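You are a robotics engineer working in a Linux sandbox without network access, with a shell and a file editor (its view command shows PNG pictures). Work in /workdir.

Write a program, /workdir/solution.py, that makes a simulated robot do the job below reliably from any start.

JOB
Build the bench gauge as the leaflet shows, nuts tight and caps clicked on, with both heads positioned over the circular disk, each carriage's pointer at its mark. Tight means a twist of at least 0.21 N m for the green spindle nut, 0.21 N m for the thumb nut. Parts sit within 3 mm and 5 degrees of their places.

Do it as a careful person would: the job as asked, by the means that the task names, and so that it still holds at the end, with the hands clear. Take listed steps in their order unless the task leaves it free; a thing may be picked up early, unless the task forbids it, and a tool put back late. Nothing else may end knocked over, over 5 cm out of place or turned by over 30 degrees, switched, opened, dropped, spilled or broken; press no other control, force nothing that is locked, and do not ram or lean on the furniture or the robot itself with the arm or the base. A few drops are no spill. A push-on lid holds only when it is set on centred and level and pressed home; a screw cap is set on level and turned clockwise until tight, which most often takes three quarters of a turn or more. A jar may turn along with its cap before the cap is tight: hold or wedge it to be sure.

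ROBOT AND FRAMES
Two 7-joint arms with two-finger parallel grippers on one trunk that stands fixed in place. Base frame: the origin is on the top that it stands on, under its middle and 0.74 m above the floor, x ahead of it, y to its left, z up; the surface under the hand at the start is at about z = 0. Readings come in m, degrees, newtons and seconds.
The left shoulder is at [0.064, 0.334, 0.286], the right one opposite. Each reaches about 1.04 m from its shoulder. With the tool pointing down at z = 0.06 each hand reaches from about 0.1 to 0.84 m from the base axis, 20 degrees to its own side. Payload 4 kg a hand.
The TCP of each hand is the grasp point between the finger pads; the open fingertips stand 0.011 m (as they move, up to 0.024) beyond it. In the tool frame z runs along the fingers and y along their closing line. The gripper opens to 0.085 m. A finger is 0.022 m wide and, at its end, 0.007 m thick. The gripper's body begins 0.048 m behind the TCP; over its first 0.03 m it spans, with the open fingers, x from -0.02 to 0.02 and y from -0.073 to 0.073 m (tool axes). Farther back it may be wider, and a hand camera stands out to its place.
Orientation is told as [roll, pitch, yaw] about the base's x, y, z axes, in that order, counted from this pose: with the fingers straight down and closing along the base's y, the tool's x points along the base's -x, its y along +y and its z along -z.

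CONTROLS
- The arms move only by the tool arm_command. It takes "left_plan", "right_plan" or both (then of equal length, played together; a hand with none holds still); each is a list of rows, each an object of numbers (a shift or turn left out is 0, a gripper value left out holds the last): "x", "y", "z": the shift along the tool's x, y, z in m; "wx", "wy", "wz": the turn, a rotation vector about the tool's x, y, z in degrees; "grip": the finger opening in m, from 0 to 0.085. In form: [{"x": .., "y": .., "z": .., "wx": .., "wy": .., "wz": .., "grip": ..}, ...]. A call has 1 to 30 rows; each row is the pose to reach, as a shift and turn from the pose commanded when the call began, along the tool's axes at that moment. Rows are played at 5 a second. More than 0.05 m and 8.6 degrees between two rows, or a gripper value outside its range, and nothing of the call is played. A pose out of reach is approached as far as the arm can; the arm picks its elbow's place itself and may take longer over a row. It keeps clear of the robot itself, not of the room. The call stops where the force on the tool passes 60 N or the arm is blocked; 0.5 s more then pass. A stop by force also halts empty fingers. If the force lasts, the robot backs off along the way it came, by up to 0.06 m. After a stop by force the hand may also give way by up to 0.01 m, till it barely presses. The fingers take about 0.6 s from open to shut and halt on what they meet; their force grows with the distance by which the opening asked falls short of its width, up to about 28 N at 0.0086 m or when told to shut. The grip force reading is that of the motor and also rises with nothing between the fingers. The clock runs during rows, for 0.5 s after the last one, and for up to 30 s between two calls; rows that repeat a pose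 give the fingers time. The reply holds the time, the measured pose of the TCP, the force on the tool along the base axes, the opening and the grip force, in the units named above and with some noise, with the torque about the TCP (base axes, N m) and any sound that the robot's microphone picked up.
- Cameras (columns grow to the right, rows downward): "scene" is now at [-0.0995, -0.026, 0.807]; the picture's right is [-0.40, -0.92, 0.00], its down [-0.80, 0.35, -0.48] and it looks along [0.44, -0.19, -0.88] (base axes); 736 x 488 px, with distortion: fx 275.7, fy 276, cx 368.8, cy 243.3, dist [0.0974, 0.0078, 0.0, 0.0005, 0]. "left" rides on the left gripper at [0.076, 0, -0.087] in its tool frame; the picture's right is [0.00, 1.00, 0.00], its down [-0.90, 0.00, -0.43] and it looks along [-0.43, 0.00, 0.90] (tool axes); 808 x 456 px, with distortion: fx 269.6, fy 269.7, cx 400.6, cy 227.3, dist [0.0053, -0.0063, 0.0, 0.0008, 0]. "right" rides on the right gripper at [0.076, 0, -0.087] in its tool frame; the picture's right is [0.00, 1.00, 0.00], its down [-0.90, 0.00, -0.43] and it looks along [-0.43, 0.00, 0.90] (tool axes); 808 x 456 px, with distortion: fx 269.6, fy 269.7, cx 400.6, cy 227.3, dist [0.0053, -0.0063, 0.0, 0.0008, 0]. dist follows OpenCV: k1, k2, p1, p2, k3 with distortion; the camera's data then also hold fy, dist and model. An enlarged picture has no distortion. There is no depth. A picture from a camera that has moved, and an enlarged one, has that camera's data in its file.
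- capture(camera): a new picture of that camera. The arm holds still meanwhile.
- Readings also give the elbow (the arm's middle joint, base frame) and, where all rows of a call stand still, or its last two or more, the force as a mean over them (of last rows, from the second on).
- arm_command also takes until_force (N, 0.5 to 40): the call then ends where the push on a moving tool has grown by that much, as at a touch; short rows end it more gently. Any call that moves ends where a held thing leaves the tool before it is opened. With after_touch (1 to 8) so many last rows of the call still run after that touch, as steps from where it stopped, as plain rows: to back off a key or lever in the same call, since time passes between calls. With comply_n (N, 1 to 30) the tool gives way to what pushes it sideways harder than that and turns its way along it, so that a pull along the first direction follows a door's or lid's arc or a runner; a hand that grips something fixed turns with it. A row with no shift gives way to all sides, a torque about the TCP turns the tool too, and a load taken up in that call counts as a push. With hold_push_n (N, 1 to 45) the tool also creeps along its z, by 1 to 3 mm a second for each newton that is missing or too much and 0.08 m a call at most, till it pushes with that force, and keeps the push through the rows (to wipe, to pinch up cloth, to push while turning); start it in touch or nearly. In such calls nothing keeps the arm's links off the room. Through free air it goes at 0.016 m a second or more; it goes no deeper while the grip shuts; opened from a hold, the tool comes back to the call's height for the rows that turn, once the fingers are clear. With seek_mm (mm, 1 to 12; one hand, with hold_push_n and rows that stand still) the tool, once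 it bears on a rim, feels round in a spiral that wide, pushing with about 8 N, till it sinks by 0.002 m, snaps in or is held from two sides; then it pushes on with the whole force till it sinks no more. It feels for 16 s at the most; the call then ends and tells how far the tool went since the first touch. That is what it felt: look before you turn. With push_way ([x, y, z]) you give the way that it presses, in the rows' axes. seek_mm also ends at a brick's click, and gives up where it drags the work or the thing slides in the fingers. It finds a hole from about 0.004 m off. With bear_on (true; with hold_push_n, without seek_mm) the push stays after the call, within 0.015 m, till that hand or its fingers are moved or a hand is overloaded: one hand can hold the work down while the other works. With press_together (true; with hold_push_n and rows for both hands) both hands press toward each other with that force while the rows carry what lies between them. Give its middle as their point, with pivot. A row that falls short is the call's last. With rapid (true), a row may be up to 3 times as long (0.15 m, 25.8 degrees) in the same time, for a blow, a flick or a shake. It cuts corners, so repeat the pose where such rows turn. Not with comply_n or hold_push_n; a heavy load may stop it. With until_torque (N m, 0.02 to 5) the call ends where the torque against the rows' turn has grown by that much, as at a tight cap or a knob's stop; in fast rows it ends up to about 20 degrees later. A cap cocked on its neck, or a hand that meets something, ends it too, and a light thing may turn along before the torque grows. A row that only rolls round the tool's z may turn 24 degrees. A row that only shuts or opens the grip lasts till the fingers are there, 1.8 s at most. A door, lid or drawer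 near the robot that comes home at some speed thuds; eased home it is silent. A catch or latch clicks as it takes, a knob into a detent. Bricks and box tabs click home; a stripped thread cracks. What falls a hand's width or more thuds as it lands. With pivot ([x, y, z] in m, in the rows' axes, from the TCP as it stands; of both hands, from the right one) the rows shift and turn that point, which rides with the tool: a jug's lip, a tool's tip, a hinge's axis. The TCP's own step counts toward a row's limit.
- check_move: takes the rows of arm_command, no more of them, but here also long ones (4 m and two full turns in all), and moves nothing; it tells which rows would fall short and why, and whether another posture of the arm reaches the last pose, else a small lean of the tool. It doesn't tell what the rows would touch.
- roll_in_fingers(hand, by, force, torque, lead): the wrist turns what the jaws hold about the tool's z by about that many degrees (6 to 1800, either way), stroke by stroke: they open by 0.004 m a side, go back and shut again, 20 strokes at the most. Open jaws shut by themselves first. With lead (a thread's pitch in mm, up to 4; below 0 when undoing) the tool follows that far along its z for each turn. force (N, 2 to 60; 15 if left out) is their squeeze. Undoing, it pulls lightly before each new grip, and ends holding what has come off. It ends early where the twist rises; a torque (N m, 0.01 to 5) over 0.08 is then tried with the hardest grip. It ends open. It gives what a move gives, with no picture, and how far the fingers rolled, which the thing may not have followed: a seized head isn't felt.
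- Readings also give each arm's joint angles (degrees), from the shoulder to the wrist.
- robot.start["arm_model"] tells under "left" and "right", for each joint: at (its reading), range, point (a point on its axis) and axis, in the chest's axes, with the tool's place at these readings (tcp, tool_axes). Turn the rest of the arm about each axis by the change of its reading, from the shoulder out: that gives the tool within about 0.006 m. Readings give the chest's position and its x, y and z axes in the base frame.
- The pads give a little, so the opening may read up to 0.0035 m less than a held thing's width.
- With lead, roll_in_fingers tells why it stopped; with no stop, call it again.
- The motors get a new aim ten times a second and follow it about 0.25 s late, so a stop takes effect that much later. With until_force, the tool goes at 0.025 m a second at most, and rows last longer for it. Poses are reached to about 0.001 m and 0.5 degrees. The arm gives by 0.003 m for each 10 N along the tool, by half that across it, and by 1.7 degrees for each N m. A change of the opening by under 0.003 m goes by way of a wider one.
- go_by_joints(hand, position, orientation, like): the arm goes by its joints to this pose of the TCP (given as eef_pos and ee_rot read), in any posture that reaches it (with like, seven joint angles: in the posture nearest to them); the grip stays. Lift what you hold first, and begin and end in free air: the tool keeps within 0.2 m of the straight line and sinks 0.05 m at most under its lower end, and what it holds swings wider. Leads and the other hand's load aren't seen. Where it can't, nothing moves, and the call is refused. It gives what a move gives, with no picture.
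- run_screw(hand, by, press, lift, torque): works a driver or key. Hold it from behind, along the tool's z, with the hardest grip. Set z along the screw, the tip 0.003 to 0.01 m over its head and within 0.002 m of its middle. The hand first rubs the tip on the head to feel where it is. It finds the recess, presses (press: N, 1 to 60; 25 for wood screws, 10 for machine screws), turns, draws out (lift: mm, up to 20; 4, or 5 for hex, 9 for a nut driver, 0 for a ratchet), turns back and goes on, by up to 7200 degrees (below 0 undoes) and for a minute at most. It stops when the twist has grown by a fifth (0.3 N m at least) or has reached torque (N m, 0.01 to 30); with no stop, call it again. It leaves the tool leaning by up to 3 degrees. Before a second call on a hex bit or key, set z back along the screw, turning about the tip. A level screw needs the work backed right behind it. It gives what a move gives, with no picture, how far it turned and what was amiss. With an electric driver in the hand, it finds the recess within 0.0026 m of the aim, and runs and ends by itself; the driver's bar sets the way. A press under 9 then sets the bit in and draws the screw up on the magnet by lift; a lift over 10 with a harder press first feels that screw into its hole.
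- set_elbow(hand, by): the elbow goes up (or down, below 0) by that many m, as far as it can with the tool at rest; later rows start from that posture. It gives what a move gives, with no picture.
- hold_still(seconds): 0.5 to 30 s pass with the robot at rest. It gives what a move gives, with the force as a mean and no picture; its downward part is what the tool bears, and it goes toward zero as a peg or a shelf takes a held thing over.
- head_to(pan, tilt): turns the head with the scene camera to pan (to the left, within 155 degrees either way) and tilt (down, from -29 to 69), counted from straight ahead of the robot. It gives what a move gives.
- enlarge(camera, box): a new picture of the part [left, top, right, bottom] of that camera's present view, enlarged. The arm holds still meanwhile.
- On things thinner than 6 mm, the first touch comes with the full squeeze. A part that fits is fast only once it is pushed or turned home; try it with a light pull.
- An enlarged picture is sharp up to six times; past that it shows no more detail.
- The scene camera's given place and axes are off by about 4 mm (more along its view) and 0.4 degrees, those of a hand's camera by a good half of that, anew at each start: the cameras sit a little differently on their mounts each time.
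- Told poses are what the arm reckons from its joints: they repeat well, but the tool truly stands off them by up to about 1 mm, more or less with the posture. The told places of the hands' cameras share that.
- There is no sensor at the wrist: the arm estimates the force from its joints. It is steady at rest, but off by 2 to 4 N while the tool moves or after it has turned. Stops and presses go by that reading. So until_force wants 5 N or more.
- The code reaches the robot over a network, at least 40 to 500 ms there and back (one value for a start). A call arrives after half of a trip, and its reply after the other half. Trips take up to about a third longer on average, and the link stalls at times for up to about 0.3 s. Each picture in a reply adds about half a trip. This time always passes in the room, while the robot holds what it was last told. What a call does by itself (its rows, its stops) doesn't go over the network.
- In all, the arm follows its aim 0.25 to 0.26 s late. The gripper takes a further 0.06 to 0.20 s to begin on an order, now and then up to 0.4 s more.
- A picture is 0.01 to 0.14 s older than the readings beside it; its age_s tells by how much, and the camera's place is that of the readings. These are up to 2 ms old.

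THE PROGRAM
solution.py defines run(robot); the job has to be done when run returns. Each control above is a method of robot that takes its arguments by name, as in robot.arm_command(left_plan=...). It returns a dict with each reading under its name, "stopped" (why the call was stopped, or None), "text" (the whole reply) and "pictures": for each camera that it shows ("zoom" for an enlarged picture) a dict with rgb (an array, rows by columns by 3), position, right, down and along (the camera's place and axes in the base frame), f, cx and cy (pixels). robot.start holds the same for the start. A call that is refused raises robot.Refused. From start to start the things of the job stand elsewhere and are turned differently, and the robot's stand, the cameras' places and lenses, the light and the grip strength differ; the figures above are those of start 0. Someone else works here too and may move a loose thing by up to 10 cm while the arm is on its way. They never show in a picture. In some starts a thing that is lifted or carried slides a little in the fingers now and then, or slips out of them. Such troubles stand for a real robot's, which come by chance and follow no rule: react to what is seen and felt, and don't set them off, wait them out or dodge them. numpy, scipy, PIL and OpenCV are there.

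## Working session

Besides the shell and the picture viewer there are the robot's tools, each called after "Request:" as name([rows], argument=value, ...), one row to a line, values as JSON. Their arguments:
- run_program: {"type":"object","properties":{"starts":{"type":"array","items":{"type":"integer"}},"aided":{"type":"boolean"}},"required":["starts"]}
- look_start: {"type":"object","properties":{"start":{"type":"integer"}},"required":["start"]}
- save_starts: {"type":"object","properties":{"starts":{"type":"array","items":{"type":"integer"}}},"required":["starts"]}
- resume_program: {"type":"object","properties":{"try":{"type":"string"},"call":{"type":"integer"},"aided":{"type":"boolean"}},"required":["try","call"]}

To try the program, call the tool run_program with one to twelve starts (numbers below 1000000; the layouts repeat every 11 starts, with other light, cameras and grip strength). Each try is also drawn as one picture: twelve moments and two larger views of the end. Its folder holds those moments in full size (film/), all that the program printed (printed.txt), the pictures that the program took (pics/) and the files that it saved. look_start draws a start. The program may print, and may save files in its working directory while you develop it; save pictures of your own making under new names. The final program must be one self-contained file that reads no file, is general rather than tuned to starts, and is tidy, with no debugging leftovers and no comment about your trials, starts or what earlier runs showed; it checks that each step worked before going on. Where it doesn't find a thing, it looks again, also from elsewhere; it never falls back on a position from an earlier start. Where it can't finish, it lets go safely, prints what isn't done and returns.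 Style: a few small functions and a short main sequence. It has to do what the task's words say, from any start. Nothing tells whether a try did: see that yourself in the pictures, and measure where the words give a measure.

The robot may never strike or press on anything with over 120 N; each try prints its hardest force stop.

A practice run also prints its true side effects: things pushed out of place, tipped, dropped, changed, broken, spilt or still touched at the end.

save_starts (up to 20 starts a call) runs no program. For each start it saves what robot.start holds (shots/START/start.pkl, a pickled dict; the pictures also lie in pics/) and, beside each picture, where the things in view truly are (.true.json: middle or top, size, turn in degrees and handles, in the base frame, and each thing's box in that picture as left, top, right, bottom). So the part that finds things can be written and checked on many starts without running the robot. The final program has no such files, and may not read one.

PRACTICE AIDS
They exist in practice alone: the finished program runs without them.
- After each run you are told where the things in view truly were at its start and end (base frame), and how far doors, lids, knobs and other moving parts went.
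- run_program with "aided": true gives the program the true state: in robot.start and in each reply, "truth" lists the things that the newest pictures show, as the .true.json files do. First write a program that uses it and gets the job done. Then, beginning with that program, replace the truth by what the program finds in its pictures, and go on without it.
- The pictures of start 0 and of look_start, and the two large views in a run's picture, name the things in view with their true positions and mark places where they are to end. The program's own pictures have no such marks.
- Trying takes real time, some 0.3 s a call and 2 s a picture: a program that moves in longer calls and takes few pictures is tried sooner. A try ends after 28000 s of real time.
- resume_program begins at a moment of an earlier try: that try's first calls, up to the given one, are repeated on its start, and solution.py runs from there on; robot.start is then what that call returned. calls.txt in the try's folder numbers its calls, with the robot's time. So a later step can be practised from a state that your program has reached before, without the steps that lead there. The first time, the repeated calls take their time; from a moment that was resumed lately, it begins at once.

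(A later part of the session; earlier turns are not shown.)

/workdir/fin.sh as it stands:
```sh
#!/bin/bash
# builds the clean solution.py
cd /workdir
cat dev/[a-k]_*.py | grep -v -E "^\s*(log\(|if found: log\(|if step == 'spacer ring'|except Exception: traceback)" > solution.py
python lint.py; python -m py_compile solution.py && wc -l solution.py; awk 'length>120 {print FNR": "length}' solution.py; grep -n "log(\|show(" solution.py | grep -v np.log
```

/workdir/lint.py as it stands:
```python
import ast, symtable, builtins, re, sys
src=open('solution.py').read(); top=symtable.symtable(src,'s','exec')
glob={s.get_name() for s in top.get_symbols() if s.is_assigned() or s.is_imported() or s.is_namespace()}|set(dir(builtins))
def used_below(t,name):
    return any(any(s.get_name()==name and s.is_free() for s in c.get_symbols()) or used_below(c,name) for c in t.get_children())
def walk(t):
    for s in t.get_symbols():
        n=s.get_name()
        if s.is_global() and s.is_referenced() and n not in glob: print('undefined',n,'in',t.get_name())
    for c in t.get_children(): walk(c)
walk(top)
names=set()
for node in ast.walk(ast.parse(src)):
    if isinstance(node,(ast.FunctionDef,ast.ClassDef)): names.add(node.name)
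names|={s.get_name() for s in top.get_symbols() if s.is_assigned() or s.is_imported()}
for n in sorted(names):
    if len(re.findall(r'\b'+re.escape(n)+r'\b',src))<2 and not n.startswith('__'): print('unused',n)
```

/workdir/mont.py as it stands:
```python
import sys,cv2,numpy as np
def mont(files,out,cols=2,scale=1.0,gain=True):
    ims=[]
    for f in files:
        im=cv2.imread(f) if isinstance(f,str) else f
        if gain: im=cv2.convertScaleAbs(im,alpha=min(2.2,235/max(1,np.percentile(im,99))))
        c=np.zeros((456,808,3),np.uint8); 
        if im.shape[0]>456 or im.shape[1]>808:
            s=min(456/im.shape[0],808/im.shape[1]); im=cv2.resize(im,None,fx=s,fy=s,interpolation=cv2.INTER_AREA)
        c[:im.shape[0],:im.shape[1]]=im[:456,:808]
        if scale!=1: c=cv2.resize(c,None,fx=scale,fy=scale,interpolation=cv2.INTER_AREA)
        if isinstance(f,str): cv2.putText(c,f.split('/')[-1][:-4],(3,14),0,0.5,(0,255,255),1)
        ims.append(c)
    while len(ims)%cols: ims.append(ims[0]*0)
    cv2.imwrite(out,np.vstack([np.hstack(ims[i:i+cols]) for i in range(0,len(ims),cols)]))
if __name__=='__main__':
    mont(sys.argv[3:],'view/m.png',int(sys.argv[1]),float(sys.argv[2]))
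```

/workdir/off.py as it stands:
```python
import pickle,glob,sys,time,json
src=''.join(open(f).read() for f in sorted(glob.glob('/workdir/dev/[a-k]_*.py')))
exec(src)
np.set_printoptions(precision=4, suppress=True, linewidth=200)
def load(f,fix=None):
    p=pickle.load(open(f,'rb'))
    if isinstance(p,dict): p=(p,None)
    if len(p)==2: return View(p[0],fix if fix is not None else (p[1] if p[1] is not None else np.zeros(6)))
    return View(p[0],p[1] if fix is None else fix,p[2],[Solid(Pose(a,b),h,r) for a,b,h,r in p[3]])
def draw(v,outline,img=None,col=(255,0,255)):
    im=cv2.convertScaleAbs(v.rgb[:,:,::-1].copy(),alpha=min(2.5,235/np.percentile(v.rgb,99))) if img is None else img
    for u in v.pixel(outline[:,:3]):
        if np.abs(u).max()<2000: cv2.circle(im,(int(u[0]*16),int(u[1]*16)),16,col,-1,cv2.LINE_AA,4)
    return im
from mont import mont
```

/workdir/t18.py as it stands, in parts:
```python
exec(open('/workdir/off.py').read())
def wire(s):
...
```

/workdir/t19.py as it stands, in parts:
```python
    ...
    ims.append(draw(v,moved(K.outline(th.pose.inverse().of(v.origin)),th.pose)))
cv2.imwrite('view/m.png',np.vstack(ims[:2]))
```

Request:
run_program(starts=[0,1,2,3,4,5,6,7,8,10], aided=false)

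```text
start 0: the program ran to its end; ended at 1849 s after 1059 calls; force stops 0; side effects: none; picture: runs/034_start0/film.png
truly, at the start (base frame, m): brass spacer ring middle [0.482, -0.213, 0.005], turned 149.0 degrees; small turntable middle [0.433, -0.516, 0.014], turned -126.0 degrees; disk rest middle [0.25, -0.442, 0.009], turned 99.0 degrees; disk rest middle [0.502, -0.308, 0.009], turned -5.0 degrees; disk rest middle [0.276, -0.391, 0.009], turned 25.0 degrees; small circular disk middle [0.389, 0.133, 0.01], turned 87.0 degrees; clamp collar middle [0.482, -0.028, 0.005], turned -81.0 degrees; small arm head middle [0.228, 0.144, 0.055], turned -18.0 degrees; head bracket middle [0.253, -0.649, 0.006], turned 51.0 degrees; small sensor head middle [0.212, 0.248, 0.049], turned 138.0 degrees; green spindle nut middle [0.463, -0.134, 0.008], turned -65.0 degrees; thumb nut middle [0.286, 0.134, 0.008], turned 56.0 degrees; lamp cap middle [0.454, -0.286, 0.011], turned -76.0 degrees; thumb nut middle [0.453, 0.233, 0.008], turned -12.0 degrees; filter cap middle [0.446, -0.082, 0.011], turned -32.0 degrees; red carriage middle [0.248, -0.305, 0.148], slid to 0.0 (shut 0.0, open 0.105)
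truly, at the end (base frame, m): brass spacer ring middle [0.325, -0.169, 0.045], turned 166.0 degrees; small turntable middle [0.325, -0.17, 0.064], turned -30.0 degrees; disk rest middle [0.35, -0.128, 0.069], turned 167.0 degrees; disk rest middle [0.277, -0.17, 0.069], turned -7.0 degrees; disk rest middle [0.35, -0.212, 0.069], turned 24.0 degrees; small circular disk middle [0.325, -0.17, 0.088], turned 51.0 degrees; clamp collar middle [0.325, -0.17, 0.103], turned -81.0 degrees; head bracket middle [0.283, -0.211, 0.16], turned -90.0 degrees; small arm head middle [0.325, -0.211, 0.159], turned -3.0 degrees; head bracket middle [0.283, -0.127, 0.16], turned -90.0 degrees; small sensor head middle [0.325, -0.128, 0.153], turned 80.0 degrees; green spindle nut middle [0.325, -0.17, 0.115], turned -111.0 degrees; thumb nut middle [0.249, -0.212, 0.173], turned 19.0 degrees; lamp cap middle [0.325, -0.211, 0.217], turned 177.0 degrees; thumb nut middle [0.249, -0.127, 0.173], turned -34.0 degrees; filter cap middle [0.325, -0.128, 0.205], turned -4.0 degrees
truly, parts that move: red carriage slides from 0 (shut) to 105 (open) mm: 0 at the start, 0 to 94.2 on the way, 93.4 at the end; blue carriage slides from 0 (shut) to 105 (open) mm: 0 at the start, 0 to 93.5 on the way, 92.3 at the end
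Next: spacer ring
Next: turntable
Next: disk rests
Next: disk
the right arm stopped: stopped in row 9 (right hand): the held thing left the tool; the commanded pose is now the measured one
Next: clamp collar
Next: spindle nut
DROPPED green spindle nut at [ 410. -148.  178.]
Next: carriages
Next: brackets
DROPPED head bracket at [ 273. -525.  230.]
DROPPED head bracket at [ 241. -410.  233.]
the head bracket does not sit right
Next: thumb nuts
Next: heads
DROPPED sensor head at [226. 201. 285.]
Next: caps
DROPPED filter cap at [416. -92. 268.]
DROPPED lamp cap at [ 438. -276.  275.]
Next: last check of the pointers
The gauge is built.

start 1: the program ran to its end; ended at 1458 s after 563 calls; force stops 0; side effects: none; picture: runs/034_start1/film.png
truly, at the start (base frame, m): brass spacer ring middle [0.252, -0.538, 0.005], turned 79.0 degrees; small turntable middle [0.367, -0.652, 0.014], turned -7.0 degrees; disk rest middle [0.33, -0.547, 0.009], turned 55.0 degrees; disk rest middle [0.441, -0.52, 0.009], turned 148.0 degrees; disk rest middle [0.202, -0.684, 0.009], turned -38.0 degrees; small circular disk middle [0.389, 0.11, 0.01], turned 23.0 degrees; clamp collar middle [0.307, -0.459, 0.005], turned 112.0 degrees; head bracket middle [0.416, -0.462, 0.006], turned -78.0 degrees; small arm head middle [0.124, 0.09, 0.055], turned -159.0 degrees; small sensor head middle [0.247, 0.256, 0.019], turned 54.0 degrees; green spindle nut middle [0.461, -0.192, 0.008], turned -40.0 degrees; thumb nut middle [0.258, 0.039, 0.008], turned 44.0 degrees; lamp cap middle [0.472, -0.388, 0.011], turned -108.0 degrees; thumb nut middle [0.327, 0.239, 0.008], turned 67.0 degrees; filter cap middle [0.483, -0.074, 0.011], turned -83.0 degrees; blue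 carriage middle [0.248, -0.085, 0.148], slid to 0.0 (shut 0.0, open 0.105)
truly, at the end (base frame, m): brass spacer ring middle [0.348, -0.438, 0.011], turned 119.0 degrees; small turntable middle [0.367, -0.652, 0.014], turned -7.0 degrees; disk rest middle [0.33, -0.547, 0.009], turned 55.0 degrees; disk rest middle [0.441, -0.52, 0.009], turned 148.0 degrees; disk rest middle [0.202, -0.684, 0.009], turned -38.0 degrees; small circular disk middle [0.389, 0.11, 0.01], turned 23.0 degrees; clamp collar middle [0.307, -0.459, 0.005], turned 112.0 degrees; head bracket middle [0.416, -0.462, 0.006], turned -78.0 degrees; small arm head middle [0.124, 0.09, 0.055], turned -159.0 degrees; head bracket middle [0.171, -0.531, 0.006], turned 1.0 degrees; small sensor head middle [0.247, 0.256, 0.019], turned 54.0 degrees; green spindle nut middle [0.461, -0.192, 0.008], turned -40.0 degrees; thumb nut middle [0.258, 0.039, 0.008], turned 44.0 degrees; lamp cap middle [0.472, -0.388, 0.011], turned -108.0 degrees; thumb nut middle [0.327, 0.239, 0.008], turned 67.0 degrees; filter cap middle [0.483, -0.074, 0.011], turned -83.0 degrees
truly, parts that move: blue carriage slides from 0 (shut) to 105 (open) mm: 0 at the start, 0 to 0 on the way, 0 at the end; red carriage slides from 0 (shut) to 105 (open) mm: 0 at the start, 0 to 0 on the way, 0 at the end
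Next: spacer ring
DROPPED spacer ring at [ 357. -395.  171.]
the spacer ring is not where it was
the spacer ring is not where it was
the spacer ring is not where it was
the spacer ring is not where it was
the spacer ring is not where it was
the spacer ring is not where it was
the spacer ring is not where it was
the spacer ring is not where it was
the spacer ring is not where it was
the spacer ring is not where it was
the spacer ring is not where it was
the spacer ring is not where it was
the spacer ring is not where it was
the spacer ring is not where it was
the spacer ring is not where it was
Not done: spacer ring and all that follows, because the spacer ring could not be fitted.

start 2: the program ran to its end; ended at 1624 s after 738 calls; force stops 0; side effects: none; picture: runs/034_start2/film.png
truly, at the start (base frame, m): brass spacer ring middle [0.486, -0.348, 0.005], turned 130.0 degrees; small turntable middle [0.41, -0.57, 0.014], turned 90.0 degrees; disk rest middle [0.31, -0.532, 0.009], turned 146.0 degrees; disk rest middle [0.152, -0.256, 0.009], turned 136.0 degrees; small circular disk middle [0.405, 0.017, 0.01], turned 67.0 degrees; clamp collar middle [0.46, -0.256, 0.005], turned -114.0 degrees; head bracket middle [0.118, -0.606, 0.006], turned 20.0 degrees; small arm head middle [0.103, 0.069, 0.055], turned 170.0 degrees; head bracket middle [0.352, -0.753, 0.006], turned -9.0 degrees; small sensor head middle [0.175, 0.169, 0.049], turned -20.0 degrees; green spindle nut middle [0.483, -0.189, 0.008], turned 63.0 degrees; thumb nut middle [0.281, 0.001, 0.008], turned 14.0 degrees; lamp cap middle [0.461, -0.428, 0.011], turned 62.0 degrees; thumb nut middle [0.371, 0.143, 0.008], turned -101.0 degrees; filter cap middle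 [0.417, -0.179, 0.011], turned -95.0 degrees; red carriage middle [0.248, -0.405, 0.148], slid to 0.0 (shut 0.0, open 0.105)
truly, at the end (base frame, m): brass spacer ring middle [0.325, -0.271, 0.045], turned 109.0 degrees; small turntable middle [0.325, -0.27, 0.064], turned 89.0 degrees; disk rest middle [0.35, -0.229, 0.069], turned 50.0 degrees; disk rest middle [0.276, -0.27, 0.069], turned -169.0 degrees; disk rest middle [0.348, -0.313, 0.069], turned 148.0 degrees; small circular disk middle [0.449, -0.125, 0.026], turned 53.0 degrees; clamp collar middle [0.46, -0.256, 0.005], turned -114.0 degrees; head bracket middle [0.118, -0.606, 0.006], turned 20.0 degrees; small arm head middle [0.103, 0.069, 0.055], turned 170.0 degrees; head bracket middle [0.352, -0.753, 0.006], turned -9.0 degrees; small sensor head middle [0.175, 0.169, 0.049], turned -20.0 degrees; green spindle nut middle [0.484, -0.19, 0.008], turned 62.0 degrees; thumb nut middle [0.281, 0.001, 0.008], turned 14.0 degrees; lamp cap middle [0.461, -0.428, 0.011], turned 62.0 degrees; thumb nut middle [0.371, 0.143, 0.008], turned -101.0 degrees; filter cap middle [0.417, -0.179, 0.011], turned -95.0 degrees
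truly, parts that move: red carriage slides from 0 (shut) to 105 (open) mm: 0 at the start, 0 to 0 on the way, 0 at the end; blue carriage slides from 0 (shut) to 105 (open) mm: 0 at the start, 0 to 0 on the way, 0 at the end
Next: spacer ring
the fingers did not get the spacer ring
Next: turntable
Next: disk rests
the left arm cannot come down there
the disk rest sits askew in the fingers
there is no way to carry the disk rest
there is no way to carry the disk rest
there is no way to carry the disk rest
there is no way to carry the disk rest
the disk rest did not stay in its place
the disk rest is not where it was
Next: disk
DROPPED disk at [ 425. -163.  180.]
Not done: disk and all that follows, because the disk was not found.

start 3: the program ran to its end; ended at 2053 s after 1141 calls; force stops 0; side effects: none; picture: runs/034_start3/film.png
truly, at the start (base frame, m): brass spacer ring middle [0.43, -0.449, 0.005], turned 11.0 degrees; small turntable middle [0.332, -0.614, 0.014], turned 13.0 degrees; disk rest middle [0.161, -0.638, 0.009], turned 100.0 degrees; disk rest middle [0.174, -0.68, 0.009], turned -133.0 degrees; disk rest middle [0.46, -0.156, 0.009], turned 162.0 degrees; small circular disk middle [0.431, 0.069, 0.01], turned -174.0 degrees; clamp collar middle [0.442, -0.536, 0.005], turned 69.0 degrees; head bracket middle [0.138, -0.385, 0.006], turned -180.0 degrees; small arm head middle [0.204, -0.003, 0.055], turned 152.0 degrees; head bracket middle [0.191, -0.533, 0.006], turned -17.0 degrees; small sensor head middle [0.146, 0.121, 0.06], turned 139.0 degrees; green spindle nut middle [0.495, -0.23, 0.008], turned -10.0 degrees; thumb nut middle [0.271, 0.087, 0.008], turned -129.0 degrees; lamp cap middle [0.463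, -0.357, 0.011], turned 161.0 degrees; thumb nut middle [0.296, 0.23, 0.008], turned -141.0 degrees; filter cap middle [0.479, -0.057, 0.011], turned -169.0 degrees
truly, at the end (base frame, m): brass spacer ring middle [0.324, -0.221, 0.045], turned 40.0 degrees; small turntable middle [0.325, -0.22, 0.064], turned 89.0 degrees; disk rest middle [0.349, -0.263, 0.069], turned 106.0 degrees; disk rest middle [0.351, -0.179, 0.069], turned -23.0 degrees; disk rest middle [0.277, -0.219, 0.069], turned -154.0 degrees; small circular disk middle [0.325, -0.22, 0.088], turned 153.0 degrees; clamp collar middle [0.326, -0.22, 0.103], turned 121.0 degrees; head bracket middle [0.283, -0.261, 0.16], turned 90.0 degrees; small arm head middle [0.325, -0.26, 0.159], turned 82.0 degrees; head bracket middle [0.283, -0.178, 0.16], turned 90.0 degrees; small sensor head middle [0.325, -0.178, 0.153], turned 62.0 degrees; green spindle nut middle [0.325, -0.22, 0.115], turned -46.0 degrees; thumb nut middle [0.249, -0.261, 0.173], turned 142.0 degrees; lamp cap middle [0.325, -0.26, 0.217], turned 176.0 degrees; thumb nut middle [0.249, -0.178, 0.173], turned 7.0 degrees; filter cap middle [0.325, -0.178, 0.205], turned -169.0 degrees
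Next: spacer ring
Next: turntable
Next: disk rests
the fingers did not get the disk rest
DROPPED disk rest at [ 234. -585.  132.]
DROPPED disk rest at [ 167. -663.  133.]
the right arm stopped: stopped in row 18 (right hand): the held thing left the tool; the commanded pose is now the measured one
Next: disk
the right arm stopped: stopped in row 11 (right hand): the held thing left the tool; the commanded pose is now the measured one
Next: clamp collar
Next: spindle nut
DROPPED green spindle nut at [ 495. -229.  178.]
Next: carriages
Next: brackets
DROPPED head bracket at [ 188. -548.  230.]
the right arm stopped: stopped in row 10 (right hand): the held thing left the tool; the commanded pose is now the measured one
Next: thumb nuts
DROPPED thumb nut at [375. 143. 216.]
the thumb nut lies tipped over
DROPPED thumb nut at [270.  88. 201.]
Next: heads
the sensor head does not sit right
DROPPED arm head at [203.  -3. 263.]
Next: caps
Next: last check of the pointers
The gauge is built.

start 4: the program ran to its end; ended at 1000 s after 557 calls; force stops 0; side effects: bg nut on the floor; picture: runs/034_start4/film.png
truly, at the start (base frame, m): brass spacer ring middle [0.475, -0.363, 0.005], turned 89.0 degrees; small turntable middle [0.404, -0.488, 0.014], turned 23.0 degrees; disk rest middle [0.329, -0.601, 0.009], turned -158.0 degrees; disk rest middle [0.242, -0.51, 0.009], turned -74.0 degrees; small circular disk middle [0.421, 0.135, 0.01], turned 151.0 degrees; clamp collar middle [0.417, 0.0, 0.005], turned 1.0 degrees; head bracket middle [0.072, -0.166, 0.006], turned 60.0 degrees; small arm head middle [0.2, 0.004, 0.055], turned 176.0 degrees; head bracket middle [0.423, -0.679, 0.006], turned 119.0 degrees; small sensor head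 middle [0.124, 0.162, 0.049], turned 14.0 degrees; green spindle nut middle [0.499, -0.179, 0.008], turned 113.0 degrees; thumb nut middle [0.302, 0.008, 0.008], turned -81.0 degrees; lamp cap middle [0.449, -0.242, 0.011], turned 45.0 degrees; thumb nut middle [0.293, 0.122, 0.008], turned 126.0 degrees; filter cap middle [0.46, -0.126, 0.011], turned 46.0 degrees; red carriage middle [0.248, -0.355, 0.148], slid to 0.0 (shut 0.0, open 0.105)
truly, at the end (base frame, m): brass spacer ring middle [0.324, -0.22, 0.045], turned 99.0 degrees; small turntable middle [0.325, -0.22, 0.064], turned 91.0 degrees; disk rest middle [0.277, -0.221, 0.069], turned -129.0 degrees; disk rest middle [0.351, -0.262, 0.069], turned -104.0 degrees; small circular disk middle [0.326, -0.22, 0.088], turned 120.0 degrees; clamp collar middle [0.326, -0.22, 0.103], turned -30.0 degrees; head bracket middle [0.072, -0.166, 0.006], turned 60.0 degrees; small arm head middle [0.2, 0.004, 0.055], turned 176.0 degrees; head bracket middle [0.423, -0.679, 0.006], turned 119.0 degrees; small sensor head middle [0.124, 0.162, 0.049], turned 14.0 degrees; green spindle nut middle [0.535, -0.02, -0.732], turned 9.0 degrees; thumb nut middle [0.302, 0.008, 0.008], turned -81.0 degrees; lamp cap middle [0.449, -0.242, 0.011], turned 45.0 degrees; thumb nut middle [0.293, 0.122, 0.008], turned 126.0 degrees; filter cap middle [0.46, -0.126, 0.011], turned 46.0 degrees; red carriage middle [0.248, -0.355, 0.148], slid to 0.0 (shut 0.0, open 0.105)
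truly, parts that move: red carriage slides from 0 (shut) to 105 (open) mm: 0 at the start, 0 to 0 on the way, 0 at the end; blue carriage slides from 0 (shut) to 105 (open) mm: 0 at the start, 0 to 0 on the way, 0 at the end
Next: spacer ring
DROPPED spacer ring at [ 437. -327.  171.]
Next: turntable
Next: disk rests
DROPPED disk rest at [ 355. -551.  133.]
the fingers did not get the disk rest
DROPPED disk rest at [ 303. -481.  133.]
Next: disk
Next: clamp collar
Next: spindle nut
DROPPED green spindle nut at [ 390. -204.  178.]
Not done: spindle nut and all that follows, because the green spindle nut was not found.

start 5: the program ran to its end; ended at 2294 s after 1190 calls; force stops 0; side effects: none; picture: runs/034_start5/film.png
truly, at the start (base frame, m): brass spacer ring middle [0.439, -0.339, 0.005], turned -160.0 degrees; small turntable middle [0.409, -0.494, 0.014], turned -95.0 degrees; disk rest middle [0.166, -0.483, 0.009], turned -113.0 degrees; disk rest middle [0.344, -0.598, 0.009], turned -152.0 degrees; disk rest middle [0.083, -0.247, 0.009], turned -9.0 degrees; small circular disk middle [0.413, 0.12, 0.01], turned 84.0 degrees; clamp collar middle [0.433, -0.024, 0.005], turned 26.0 degrees; head bracket middle [0.114, -0.111, 0.006], turned -105.0 degrees; small arm head middle [0.225, 0.014, 0.055], turned -162.0 degrees; head bracket middle [0.225, -0.636, 0.006], turned 179.0 degrees; small sensor head middle [0.123, 0.112, 0.049], turned 30.0 degrees; green spindle nut middle [0.492, -0.212, 0.008], turned -7.0 degrees; thumb nut middle [0.314, 0.015, 0.008], turned -5.0 degrees; lamp cap middle [0.46, -0.272, 0.011], turned 155.0 degrees; thumb nut middle [0.3, 0.153, 0.008], turned 50.0 degrees; filter cap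 middle [0.482, -0.151, 0.011], turned 93.0 degrees
truly, at the end (base frame, m): brass spacer ring middle [0.324, -0.22, 0.045], turned -152.0 degrees; small turntable middle [0.325, -0.219, 0.064], turned -31.0 degrees; disk rest middle [0.348, -0.262, 0.069], turned -153.0 degrees; small circular disk middle [0.325, -0.22, 0.088], turned 54.0 degrees; clamp collar middle [0.326, -0.219, 0.103], turned 3.0 degrees; head bracket middle [0.283, -0.261, 0.16], turned 90.0 degrees; small arm head middle [0.325, -0.26, 0.159], turned 132.0 degrees; head bracket middle [0.283, -0.177, 0.16], turned 90.0 degrees; small sensor head middle [0.325, -0.177, 0.153], turned 176.0 degrees; green spindle nut middle [0.325, -0.22, 0.115], turned -46.0 degrees; thumb nut middle [0.249, -0.177, 0.173], turned -37.0 degrees; lamp cap middle [0.325, -0.26, 0.217], turned 160.0 degrees; thumb nut middle [0.249, -0.261, 0.173], turned -15.0 degrees; filter cap middle [0.325, -0.177, 0.205], turned 84.0 degrees; red carriage middle [0.248, -0.261, 0.148], slid to 0.0937 (shut 0.0, open 0.105); gauge leaflet middle [-0.017, -0.684, 0.133], turned 90.0 degrees
truly, parts that move: red carriage slides from 0 (shut) to 105 (open) mm: 93.7 at the start, 93.7 to 93.7 on the way, 93.7 at the end
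Next: spacer ring
DROPPED spacer ring at [ 410. -309.  172.]
Next: turntable
Next: disk rests
DROPPED disk rest at [ 368. -351.  133.]
DROPPED disk rest at [ 287. -444.  133.]
Next: disk
Next: clamp collar
DROPPED clamp collar at [433. -24. 174.]
Next: spindle nut
DROPPED green spindle nut at [ 492. -211.  178.]
Next: carriages
Next: brackets
Next: thumb nuts
DROPPED thumb nut at [289. -57. 216.]
Next: heads
DROPPED sensor head at [186.  22. 285.]
DROPPED arm head at [209. -31. 294.]
Next: caps
DROPPED filter cap at [ 482. -152.  236.]
DROPPED lamp cap at [ 460. -272.  207.]
Next: last check of the pointers
The gauge is built.

start 6: the program ran to its end; ended at 890 s after 353 calls; force stops 0; side effects: none; picture: runs/034_start6/film.png
truly, at the start (base frame, m): brass spacer ring middle [0.481, -0.347, 0.005], turned 4.0 degrees; small turntable middle [0.37, -0.581, 0.014], turned 51.0 degrees; disk rest middle [0.274, -0.707, 0.009], turned 174.0 degrees; disk rest middle [0.096, -0.241, 0.009], turned -19.0 degrees; small circular disk middle [0.442, 0.019, 0.01], turned 86.0 degrees; clamp collar middle [0.498, -0.458, 0.005], turned -98.0 degrees; head bracket middle [0.23, -0.518, 0.006], turned -178.0 degrees; small arm head middle [0.223, 0.079, 0.067], turned 177.0 degrees; head bracket middle [0.098, -0.142, 0.006], turned -27.0 degrees; small sensor head middle [0.188, 0.219, 0.049], turned -126.0 degrees; green spindle nut middle [0.467, -0.161, 0.008], turned 137.0 degrees; thumb nut middle [0.265, 0.021, 0.008], turned -104.0 degrees; lamp cap middle [0.48, -0.239, 0.011], turned -27.0 degrees; thumb nut middle [0.329, 0.183, 0.008], turned 111.0 degrees; filter cap middle [0.465, -0.09, 0.011], turned 97.0 degrees; red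 carriage middle [0.248, -0.355, 0.148], slid to 0.0 (shut 0.0, open 0.105)
truly, at the end (base frame, m): brass spacer ring middle [0.326, -0.221, 0.045], turned 20.0 degrees; small turntable middle [0.44, -0.374, 0.032], turned 73.0 degrees; disk rest middle [0.131, -0.365, 0.009], turned -131.0 degrees; disk rest middle [0.274, -0.707, 0.009], turned 174.0 degrees; disk rest middle [0.096, -0.241, 0.009], turned -19.0 degrees; small circular disk middle [0.442, 0.019, 0.01], turned 86.0 degrees; clamp collar middle [0.498, -0.458, 0.005], turned -98.0 degrees; head bracket middle [0.23, -0.518, 0.006], turned -178.0 degrees; small arm head middle [0.223, 0.079, 0.067], turned 177.0 degrees; head bracket middle [0.098, -0.142, 0.006], turned -27.0 degrees; small sensor head middle [0.188, 0.219, 0.049], turned -126.0 degrees; green spindle nut middle [0.467, -0.161, 0.008], turned 137.0 degrees; thumb nut middle [0.265, 0.021, 0.008], turned -104.0 degrees; lamp cap middle [0.48, -0.239, 0.011], turned -27.0 degrees; thumb nut middle [0.329, 0.183, 0.008], turned 111.0 degrees; filter cap middle [0.465, -0.09, 0.011], turned 97.0 degrees
truly, parts that move: red carriage slides from 0 (shut) to 105 (open) mm: 0 at the start, 0 to 0 on the way, 0 at the end; blue carriage slides from 0 (shut) to 105 (open) mm: 0 at the start, 0 to 0 on the way, 0 at the end
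Next: spacer ring
Next: turntable
DROPPED turntable at [ 398. -325.  183.]
the turntable is not where it was
the turntable is not where it was
the turntable is not where it was
the turntable is not where it was
the turntable is not where it was
the turntable is not where it was
the turntable is not where it was
the turntable is not where it was
the turntable is not where it was
the turntable is not where it was
the turntable is not where it was
the turntable is not where it was
the turntable is not where it was
the turntable is not where it was
the turntable is not where it was
Not done: turntable and all that follows, because the turntable could not be fitted.

start 7: the program ran to its end; ended at 2716 s after 1101 calls; force stops 0; side effects: none; picture: runs/034_start7/film.png
truly, at the start (base frame, m): brass spacer ring middle [0.476, -0.328, 0.005], turned 91.0 degrees; small turntable middle [0.395, -0.594, 0.014], turned 42.0 degrees; disk rest middle [0.302, -0.478, 0.009], turned -96.0 degrees; disk rest middle [0.149, -0.649, 0.009], turned 18.0 degrees; disk rest middle [0.263, -0.476, 0.009], turned 13.0 degrees; small circular disk middle [0.382, 0.075, 0.01], turned -55.0 degrees; clamp collar middle [0.439, -0.473, 0.005], turned -10.0 degrees; head bracket middle [0.004, -0.22, 0.006], turned -85.0 degrees; small arm head middle [0.113, 0.133, 0.055], turned 67.0 degrees; head bracket middle [0.186, -0.564, 0.006], turned -86.0 degrees; small sensor head middle [0.104, 0.191, 0.049], turned -7.0 degrees; green spindle nut middle [0.467, -0.149, 0.008], turned -46.0 degrees; thumb nut middle [0.25, 0.024, 0.008], turned -139.0 degrees; lamp cap middle [0.447, -0.414, 0.011], turned 64.0 degrees; thumb nut middle [0.234, 0.19,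 0.008], turned -159.0 degrees; filter cap middle [0.435, -0.089, 0.011], turned 150.0 degrees
truly, at the end (base frame, m): brass spacer ring middle [0.324, -0.22, 0.045], turned 105.0 degrees; small turntable middle [0.325, -0.22, 0.064], turned 91.0 degrees; disk rest middle [0.35, -0.262, 0.069], turned 7.0 degrees; small circular disk middle [0.326, -0.22, 0.088], turned -86.0 degrees; clamp collar middle [0.326, -0.22, 0.103], turned 19.0 degrees; head bracket middle [0.283, -0.262, 0.16], turned 90.0 degrees; small arm head middle [0.113, 0.133, 0.055], turned 67.0 degrees; head bracket middle [0.283, -0.179, 0.16], turned 90.0 degrees; small sensor head middle [0.104, 0.191, 0.049], turned -7.0 degrees; green spindle nut middle [0.325, -0.22, 0.115], turned -101.0 degrees; thumb nut middle [0.069, -0.023, 0.008], turned -46.0 degrees; lamp cap middle [0.447, -0.414, 0.011], turned 64.0 degrees; thumb nut middle [0.249, -0.179, 0.173], turned 132.0 degrees; filter cap middle [0.435, -0.089, 0.011], turned 150.0 degrees; red carriage middle [0.248, -0.262, 0.148], slid to 0.0929 (shut 0.0, open 0.105); gauge leaflet middle [-0.017, -0.65, 0.133], turned 90.0 degrees
truly, parts that move: red carriage slides from 0 (shut) to 105 (open) mm: 92.9 at the start, 92.9 to 92.9 on the way, 92.9 at the end
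Next: spacer ring
Next: turntable
Next: disk rests
DROPPED disk rest at [ 352. -310.  152.]
DROPPED disk rest at [ 320. -453.  133.]
Next: disk
Next: clamp collar
Next: spindle nut
Next: carriages
Next: brackets
Next: thumb nuts
DROPPED thumb nut at [251.  -1. 237.]
the thumb nut is not where it was
the thumb nut is not where it was
the thumb nut lies tipped over
the thumb nut is not where it was
the thumb nut is not where it was
the thumb nut lies tipped over
the thumb nut is not where it was
the thumb nut lies tipped over
the thumb nut is not where it was
the thumb nut lies tipped over
the thumb nut is not where it was
the thumb nut is not where it was
the thumb nut lies tipped over
the thumb nut is not where it was
the thumb nut is not where it was
the thumb nut lies tipped over
Not done: thumb nuts and all that follows, because the thumb nut could not be fitted.

start 8: the program ran to its end; ended at 2296 s after 1212 calls; force stops 0; side effects: none; picture: runs/034_start8/film.png
truly, at the start (base frame, m): brass spacer ring middle [0.246, -0.486, 0.005], turned 6.0 degrees; small turntable middle [0.392, -0.506, 0.014], turned 96.0 degrees; disk rest middle [0.222, -0.693, 0.009], turned -95.0 degrees; disk rest middle [0.37, -0.68, 0.009], turned 68.0 degrees; small circular disk middle [0.365, 0.069, 0.01], turned 107.0 degrees; clamp collar middle [0.453, -0.151, 0.005], turned 135.0 degrees; head bracket middle [0.203, -0.591, 0.006], turned 74.0 degrees; small arm head middle [0.114, 0.017, 0.055], turned -100.0 degrees; head bracket middle [0.131, -0.166, 0.006], turned -6.0 degrees; small sensor head middle [0.112, 0.157, 0.049], turned -112.0 degrees; green spindle nut middle [0.45, -0.25, 0.008], turned -162.0 degrees; thumb nut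 middle [0.152, -0.042, 0.008], turned -175.0 degrees; lamp cap middle [0.439, -0.304, 0.011], turned -137.0 degrees; thumb nut middle [0.253, 0.129, 0.008], turned 125.0 degrees; filter cap middle [0.457, -0.078, 0.011], turned -155.0 degrees; red carriage middle [0.248, -0.355, 0.148], slid to 0.0 (shut 0.0, open 0.105)
truly, at the end (base frame, m): small turntable middle [0.325, -0.22, 0.064], turned 90.0 degrees; disk rest middle [0.35, -0.262, 0.069], turned -93.0 degrees; small circular disk middle [0.325, -0.219, 0.088], turned 61.0 degrees; clamp collar middle [0.325, -0.22, 0.103], turned 134.0 degrees; head bracket middle [0.283, -0.178, 0.16], turned 90.0 degrees; small arm head middle [0.325, -0.261, 0.159], turned -154.0 degrees; head bracket middle [0.283, -0.261, 0.16], turned 90.0 degrees; small sensor head middle [0.325, -0.177, 0.153], turned -130.0 degrees; green spindle nut middle [0.325, -0.22, 0.115], turned -154.0 degrees; thumb nut middle [0.249, -0.261, 0.173], turned -150.0 degrees; lamp cap middle [0.325, -0.261, 0.217], turned -121.0 degrees; thumb nut middle [0.249, -0.178, 0.173], turned 165.0 degrees; filter cap middle [0.325, -0.177, 0.205], turned -151.0 degrees; red carriage middle [0.248, -0.261, 0.148], slid to 0.0939 (shut 0.0, open 0.105)
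truly, parts that move: red carriage slides from 0 (shut) to 105 (open) mm: 0 at the start, 0 to 94.3 on the way, 93.9 at the end; blue carriage slides from 0 (shut) to 105 (open) mm: 0 at the start, 0 to 94.3 on the way, 92.9 at the end
Next: spacer ring
Next: turntable
the fingers did not get the turntable
Next: disk rests
DROPPED disk rest at [ 395. -438.  134.]
DROPPED disk rest at [ 367. -412.  133.]
DROPPED disk rest at [ 367. -384.  133.]
Next: disk
Next: clamp collar
Next: spindle nut
DROPPED green spindle nut at [ 450. -250.  179.]
the green spindle nut lies tipped over
Next: carriages
Next: brackets
DROPPED head bracket at [ 224. -569.  230.]
Next: thumb nuts
DROPPED thumb nut at [250. -83. 236.]
the thumb nut lies tipped over
DROPPED thumb nut at [272. -21. 236.]
Next: heads
DROPPED sensor head at [112. 157. 254.]
Next: caps
Next: last check of the pointers
The gauge is built.

start 10: the program ran to its end; ended at 3257 s after 1385 calls; force stops 0; side effects: none; picture: runs/034_start10/film.png
truly, at the start (base frame, m): brass spacer ring middle [0.458, -0.305, 0.005], turned 90.0 degrees; small turntable middle [0.425, -0.564, 0.014], turned -151.0 degrees; disk rest middle [0.24, -0.553, 0.009], turned -49.0 degrees; disk rest middle [0.503, -0.42, 0.009], turned 94.0 degrees; disk rest middle [0.246, -0.501, 0.009], turned 149.0 degrees; small circular disk middle [0.407, 0.097, 0.01], turned -48.0 degrees; clamp collar middle [0.478, -0.23, 0.005], turned 67.0 degrees; head bracket middle [0.284, -0.665, 0.006], turned -24.0 degrees; small arm head middle [0.13, 0.125, 0.055], turned 9.0 degrees; small sensor head middle [0.201, 0.239, 0.049], turned -49.0 degrees; green spindle nut middle [0.461, -0.11, 0.008], turned -148.0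 degrees; thumb nut middle [0.146, -0.127, 0.008], turned 68.0 degrees; lamp cap middle [0.349, -0.447, 0.011], turned -63.0 degrees; thumb nut middle [0.275, 0.172, 0.008], turned 91.0 degrees; filter cap middle [0.473, -0.054, 0.011], turned 101.0 degrees; blue carriage middle [0.248, -0.085, 0.148], slid to 0.0 (shut 0.0, open 0.105)
truly, at the end (base frame, m): brass spacer ring middle [0.325, -0.221, 0.045], turned 104.0 degrees; small turntable middle [0.325, -0.22, 0.064], turned -150.0 degrees; disk rest middle [0.277, -0.22, 0.069], turned 109.0 degrees; disk rest middle [0.35, -0.262, 0.069], turned 140.0 degrees; small circular disk middle [0.325, -0.22, 0.088], turned -78.0 degrees; clamp collar middle [0.325, -0.22, 0.103], turned 67.0 degrees; head bracket middle [0.283, -0.179, 0.16], turned -90.0 degrees; small arm head middle [0.13, 0.125, 0.055], turned 9.0 degrees; head bracket middle [0.237, -0.486, 0.018], turned 176.0 degrees; small sensor head middle [0.201, 0.239, 0.049], turned -49.0 degrees; green spindle nut middle [0.325, -0.22, 0.115], turned 162.0 degrees; thumb nut middle [0.146, -0.127, 0.008], turned 68.0 degrees; lamp cap middle [0.349, -0.447, 0.011], turned -63.0 degrees; thumb nut middle [0.275, 0.172, 0.008], turned 91.0 degrees; filter cap middle [0.473, -0.054, 0.011], turned 101.0 degrees; red carriage middle [0.248, -0.261, 0.148], slid to 0.0938 (shut 0.0, open 0.105)
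truly, parts that move: blue carriage slides from 0 (shut) to 105 (open) mm: 0 at the start, 0 to 93.9 on the way, 93.9 at the end; red carriage slides from 0 (shut) to 105 (open) mm: 0 at the start, 0 to 93.8 on the way, 93.8 at the end
Next: spacer ring
Next: turntable
Next: disk rests
DROPPED disk rest at [ 289. -485.  132.]
Next: disk
Next: clamp collar
Next: spindle nut
DROPPED green spindle nut at [ 444. -124.  178.]
Next: carriages
Next: brackets
DROPPED head bracket at [ 277. -679.  231.]
the fingers did not get the head bracket
DROPPED head bracket at [ 247. -444.  230.]
no grasp was found for the head bracket
no grasp was found for the head bracket
no grasp was found for the head bracket
no grasp was found for the head bracket
no grasp was found for the head bracket
no grasp was found for the head bracket
no grasp was found for the head bracket
no grasp was found for the head bracket
the head bracket is not where it was
no grasp was found for the head bracket
no grasp was found for the head bracket
no grasp was found for the head bracket
no grasp was found for the head bracket
the head bracket is not where it was
Not done: brackets and all that follows, because the head bracket could not be fitted.
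```

```bash
cd /workdir; ./fin.sh; grep -c "^## DROPPED" runs/034_start*/log.txt; for s in 1 2 6 7 10; do echo "=== $s"; awk '/^## DROPPED/{buf=""} {buf=buf"\n"$0} END{print buf}' runs/034_start$s/log.txt | grep -E "^##|look|^measured|^take|^shove|^base" | awk '/ look /{printf "%s ", $NF; next} {print ""; print}' | grep -v '^$' | head -22 | cut -c1-190; done
```

```text
2140 solution.py
runs/034_start0/log.txt:6
runs/034_start1/log.txt:1
runs/034_start10/log.txt:4
runs/034_start2/log.txt:1
runs/034_start3/log.txt:7
runs/034_start4/log.txt:4
runs/034_start5/log.txt:10
runs/034_start6/log.txt:1
runs/034_start7/log.txt:3
runs/034_start8/log.txt:8
=== 1
## DROPPED spacer ring at [ 357. -395.  171.]
26 27 
## the spacer ring is not where it was
28 29 
## the spacer ring is not where it was
30 31 
## the spacer ring is not where it was
32 33 
## the spacer ring is not where it was
34 35 
## the spacer ring is not where it was
36 37 38 39 40 41 42 43 44 45 46 47 
## the spacer ring is not where it was
48 49 
## the spacer ring is not where it was
50 51 
## the spacer ring is not where it was
52 53 
## the spacer ring is not where it was
54 55 
## the spacer ring is not where it was
56 57 58 59 60 61 62 63 64 65 66 67 
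=== 2
## DROPPED disk at [ 425. -163.  180.]
105 106 107 108 109 110 111 112 113 114 115 116 117 118 119 120 121 122 123 124 125 126 127 128 129 130 131 132 133 134 135 136 137 138 139 
## Not done: disk and all that follows, because the disk was not found.
=== 6
## DROPPED turntable at [ 398. -325.  183.]
29 30 
## the turntable is not where it was
31 32 
## the turntable is not where it was
33 34 
## the turntable is not where it was
35 36 
## the turntable is not where it was
37 38 
## the turntable is not where it was
39 40 41 42 43 44 45 46 47 48 49 50 
## the turntable is not where it was
51 52 
## the turntable is not where it was
53 54 
## the turntable is not where it was
55 56 
## the turntable is not where it was
57 58 
## the turntable is not where it was
59 60 61 62 63 64 65 66 67 68 69 70 
=== 7
## DROPPED thumb nut at [251.  -1. 237.]
78 
base head bracket [ 284.2 -178.   154. ] yaw -0.1 tilt 0.0 s 0.64 [-0.4294  0.0455  0.    ]
79 80 
take thumb nut [234.  190.4  -0. ] yaw -120.0 tilt 0.0 s 0.54 was thumb nut [234.1 190.6  -0. ] yaw -120.0 tilt 0.0 s 0.82 right lean 0 0.0436
81 82 83 84 
base head bracket [ 284.3 -261.5  154. ] yaw -0.3 tilt 0.0 s 0.65 [-0.5441  0.2908  0.    ]
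85 
## the thumb nut is not where it was
86 
base head bracket [ 284.4 -262.3  154. ] yaw -0.3 tilt 0.0 s 0.69 [ 0.1297 -0.8011  0.    ]
87 88 
## the thumb nut is not where it was
89 
base head bracket [ 284.5 -262.1  154. ] yaw -0.3 tilt 0.0 s 0.67 [0.1001 0.222  0.    ]
90 91 
## the thumb nut lies tipped over
92 
base head bracket [ 284.4 -261.5  154. ] yaw -0.3 tilt 0.0 s 0.65 [-0.1173  0.5425  0.    ]
93 94 
measured thumb nut [ 69.  -21.6  15. ] yaw 180.0 tilt 180.0 s 0.34 was thumb nut [ 68.8 -22.9  15. ] yaw 180.0 tilt 180.0 s 0.58
## the thumb nut is not where it was
=== 10
## DROPPED head bracket at [ 247. -444.  230.]
76 
base red carriage [ 248. -261.    0.] yaw 0.2 tilt 0.0 s 0.64 [-0.1228 -0.1576  0.    ]
77 78 79 80 81 82 83 84 85 86 
## no grasp was found for the head bracket
87 
base red carriage [ 247.9 -260.8    0. ] yaw 0.1 tilt 0.0 s 0.69 [-0.1206  0.2744  0.    ]
88 89 90 91 92 93 94 95 96 97 
## no grasp was found for the head bracket
98 
base red carriage [ 247.8 -261.     0. ] yaw 0.1 tilt 0.0 s 0.69 [-0.021 -0.217  0.   ]
99 100 101 102 103 104 105 106 107 108 
## no grasp was found for the head bracket
109 
base red carriage [ 248.3 -261.1    0. ] yaw 0.1 tilt 0.0 s 0.69 [ 0.481  -0.0906  0.    ]
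110 111 112 113 114 115 116 117 118 119 120 121 122 123 124 
## no grasp was found for the head bracket
125 126 127 128 129 130 131 132 133 134 135 136 
base red carriage [ 247.9 -260.8    0. ] yaw 0.1 tilt 0.0 s 0.69 [-0.428   0.2187  0.    ]
## no grasp was found for the head bracket
137 
base red carriage [ 247.9 -260.9    0. ] yaw 0.1 tilt 0.0 s 0.70 [ 0.0385 -0.0422  0.    ]
```

```bash
cd /workdir; cat > vv2.py <<'EOF'
import sys
exec(open('/workdir/off.py').read())
cols=int(sys.argv[1]); sc=float(sys.argv[2]); ims=[]
for a in sys.argv[3:]:
    d,ns=a.split(':')
    for n in ns.split(','):
        v=load(f'runs/{d}/v{int(n):03d}.pkl'); im=draw(v,np.zeros((0,6))); cv2.putText(im,d[9:]+':'+n,(5,30),0,1.1,(0,0,255),2); ims.append(im)
mont(ims,'view/m.png',cols,sc,gain=False)
EOF
python vv2.py 3 0.6 034_start1:26,27 034_start2:105,106 034_start6:29,30 034_start7:91,93,94 034_start10:77,78,79; grep -n "head bracket" runs/034_start0/log.txt | cut -c1-170 | tail -22
```

```text
467:## DROPPED head bracket at [ 273. -525.  230.]
485:take head bracket [ 332.1 -547.8    0. ] yaw -90.4 tilt 0.0 s 0.83 was head bracket [ 331.9 -547.4    0. ] yaw -90.4 tilt 0.0 s 0.84 right lean 0 0.049999999999999996
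497:inhand head bracket [(0.58, array([ 0.,  0., -0.]), 0.0), (0.66, array([ 0.2, -0. , -0.7]), -0.2)]
504:short head bracket [0.7391 0.1045 0.1265]
509:confirm head bracket [ 283.6 -128.4  154. ] yaw -0.1 tilt 0.0 s 0.76 [0.9539 0.1432 0.    ]
521:take head bracket [ 140.9 -438.5    0. ] yaw -1.5 tilt 0.0 s 0.73 was head bracket [ 141.  -438.7    0. ] yaw -1.3 tilt 0.0 s 0.70 right lean 30 0.049999999999999996
529:## DROPPED head bracket at [ 241. -410.  233.]
548:take head bracket [ 231.3 -462.6    0. ] yaw 36.3 tilt 0.0 s 0.73 was head bracket [ 231.4 -462.9    0. ] yaw 36.3 tilt 0.0 s 0.74 right lean 15 0.049999999999999996
556:inhand head bracket [(0.29, array([ 0., -0., -0.]), 0.0), (0.58, array([ 2.1, -0. ,  1.7]), 3.7)]
561:short head bracket [1.6621 0.4271 0.5092]
566:confirm head bracket [ 284.8 -210.2  154. ] yaw -0.9 tilt 0.0 s 0.29 [2.1331 0.7557 0.    ]
572:confirm2 head bracket [ 283.1 -210.8  159.6] yaw -0.1 tilt 8.5 s 0.77 [0.4467 0.1383 5.6154]
573:## the head bracket does not sit right
585:measured head bracket [ 283.1 -210.7  160. ] yaw -0.1 tilt 8.7 s 0.77 was head bracket [ 283.1 -210.8  159.6] yaw -0.1 tilt 8.5 s 0.74
588:take head bracket [ 283.3 -210.8  160. ] yaw -0.1 tilt 8.7 s 0.83 was head bracket [ 283.1 -210.7  160. ] yaw -0.1 tilt 8.7 s 0.74 right lean 0 0.049999999999999996
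594:short head bracket [ 1.1486  0.2259 -0.4144]
599:confirm head bracket [ 283.6 -210.5  154. ] yaw 0.3 tilt 0.0 s 0.77 [0.9597 0.3645 0.    ]
604:base head bracket [ 283.3 -128.6  154. ] yaw -0.2 tilt 0.0 s 0.73 [-0.3055 -0.1634  0.    ]
687:base head bracket [ 283.6 -210.7  154. ] yaw 0.2 tilt 0.0 s 0.75 [ 0.0529 -0.1988  0.    ]
786:base head bracket [ 283.6 -127.3  154. ] yaw -0.2 tilt 0.0 s 0.77 [0.2989 1.264  0.    ]
821:base head bracket [ 283.4 -127.2  154. ] yaw -0.2 tilt 0.0 s 0.78 [-0.2103  0.1212  0.    ]
866:base head bracket [ 283.6 -211.3  154. ] yaw 0.3 tilt 0.0 s 0.74 [-0.018  -0.5951  0.    ]
```

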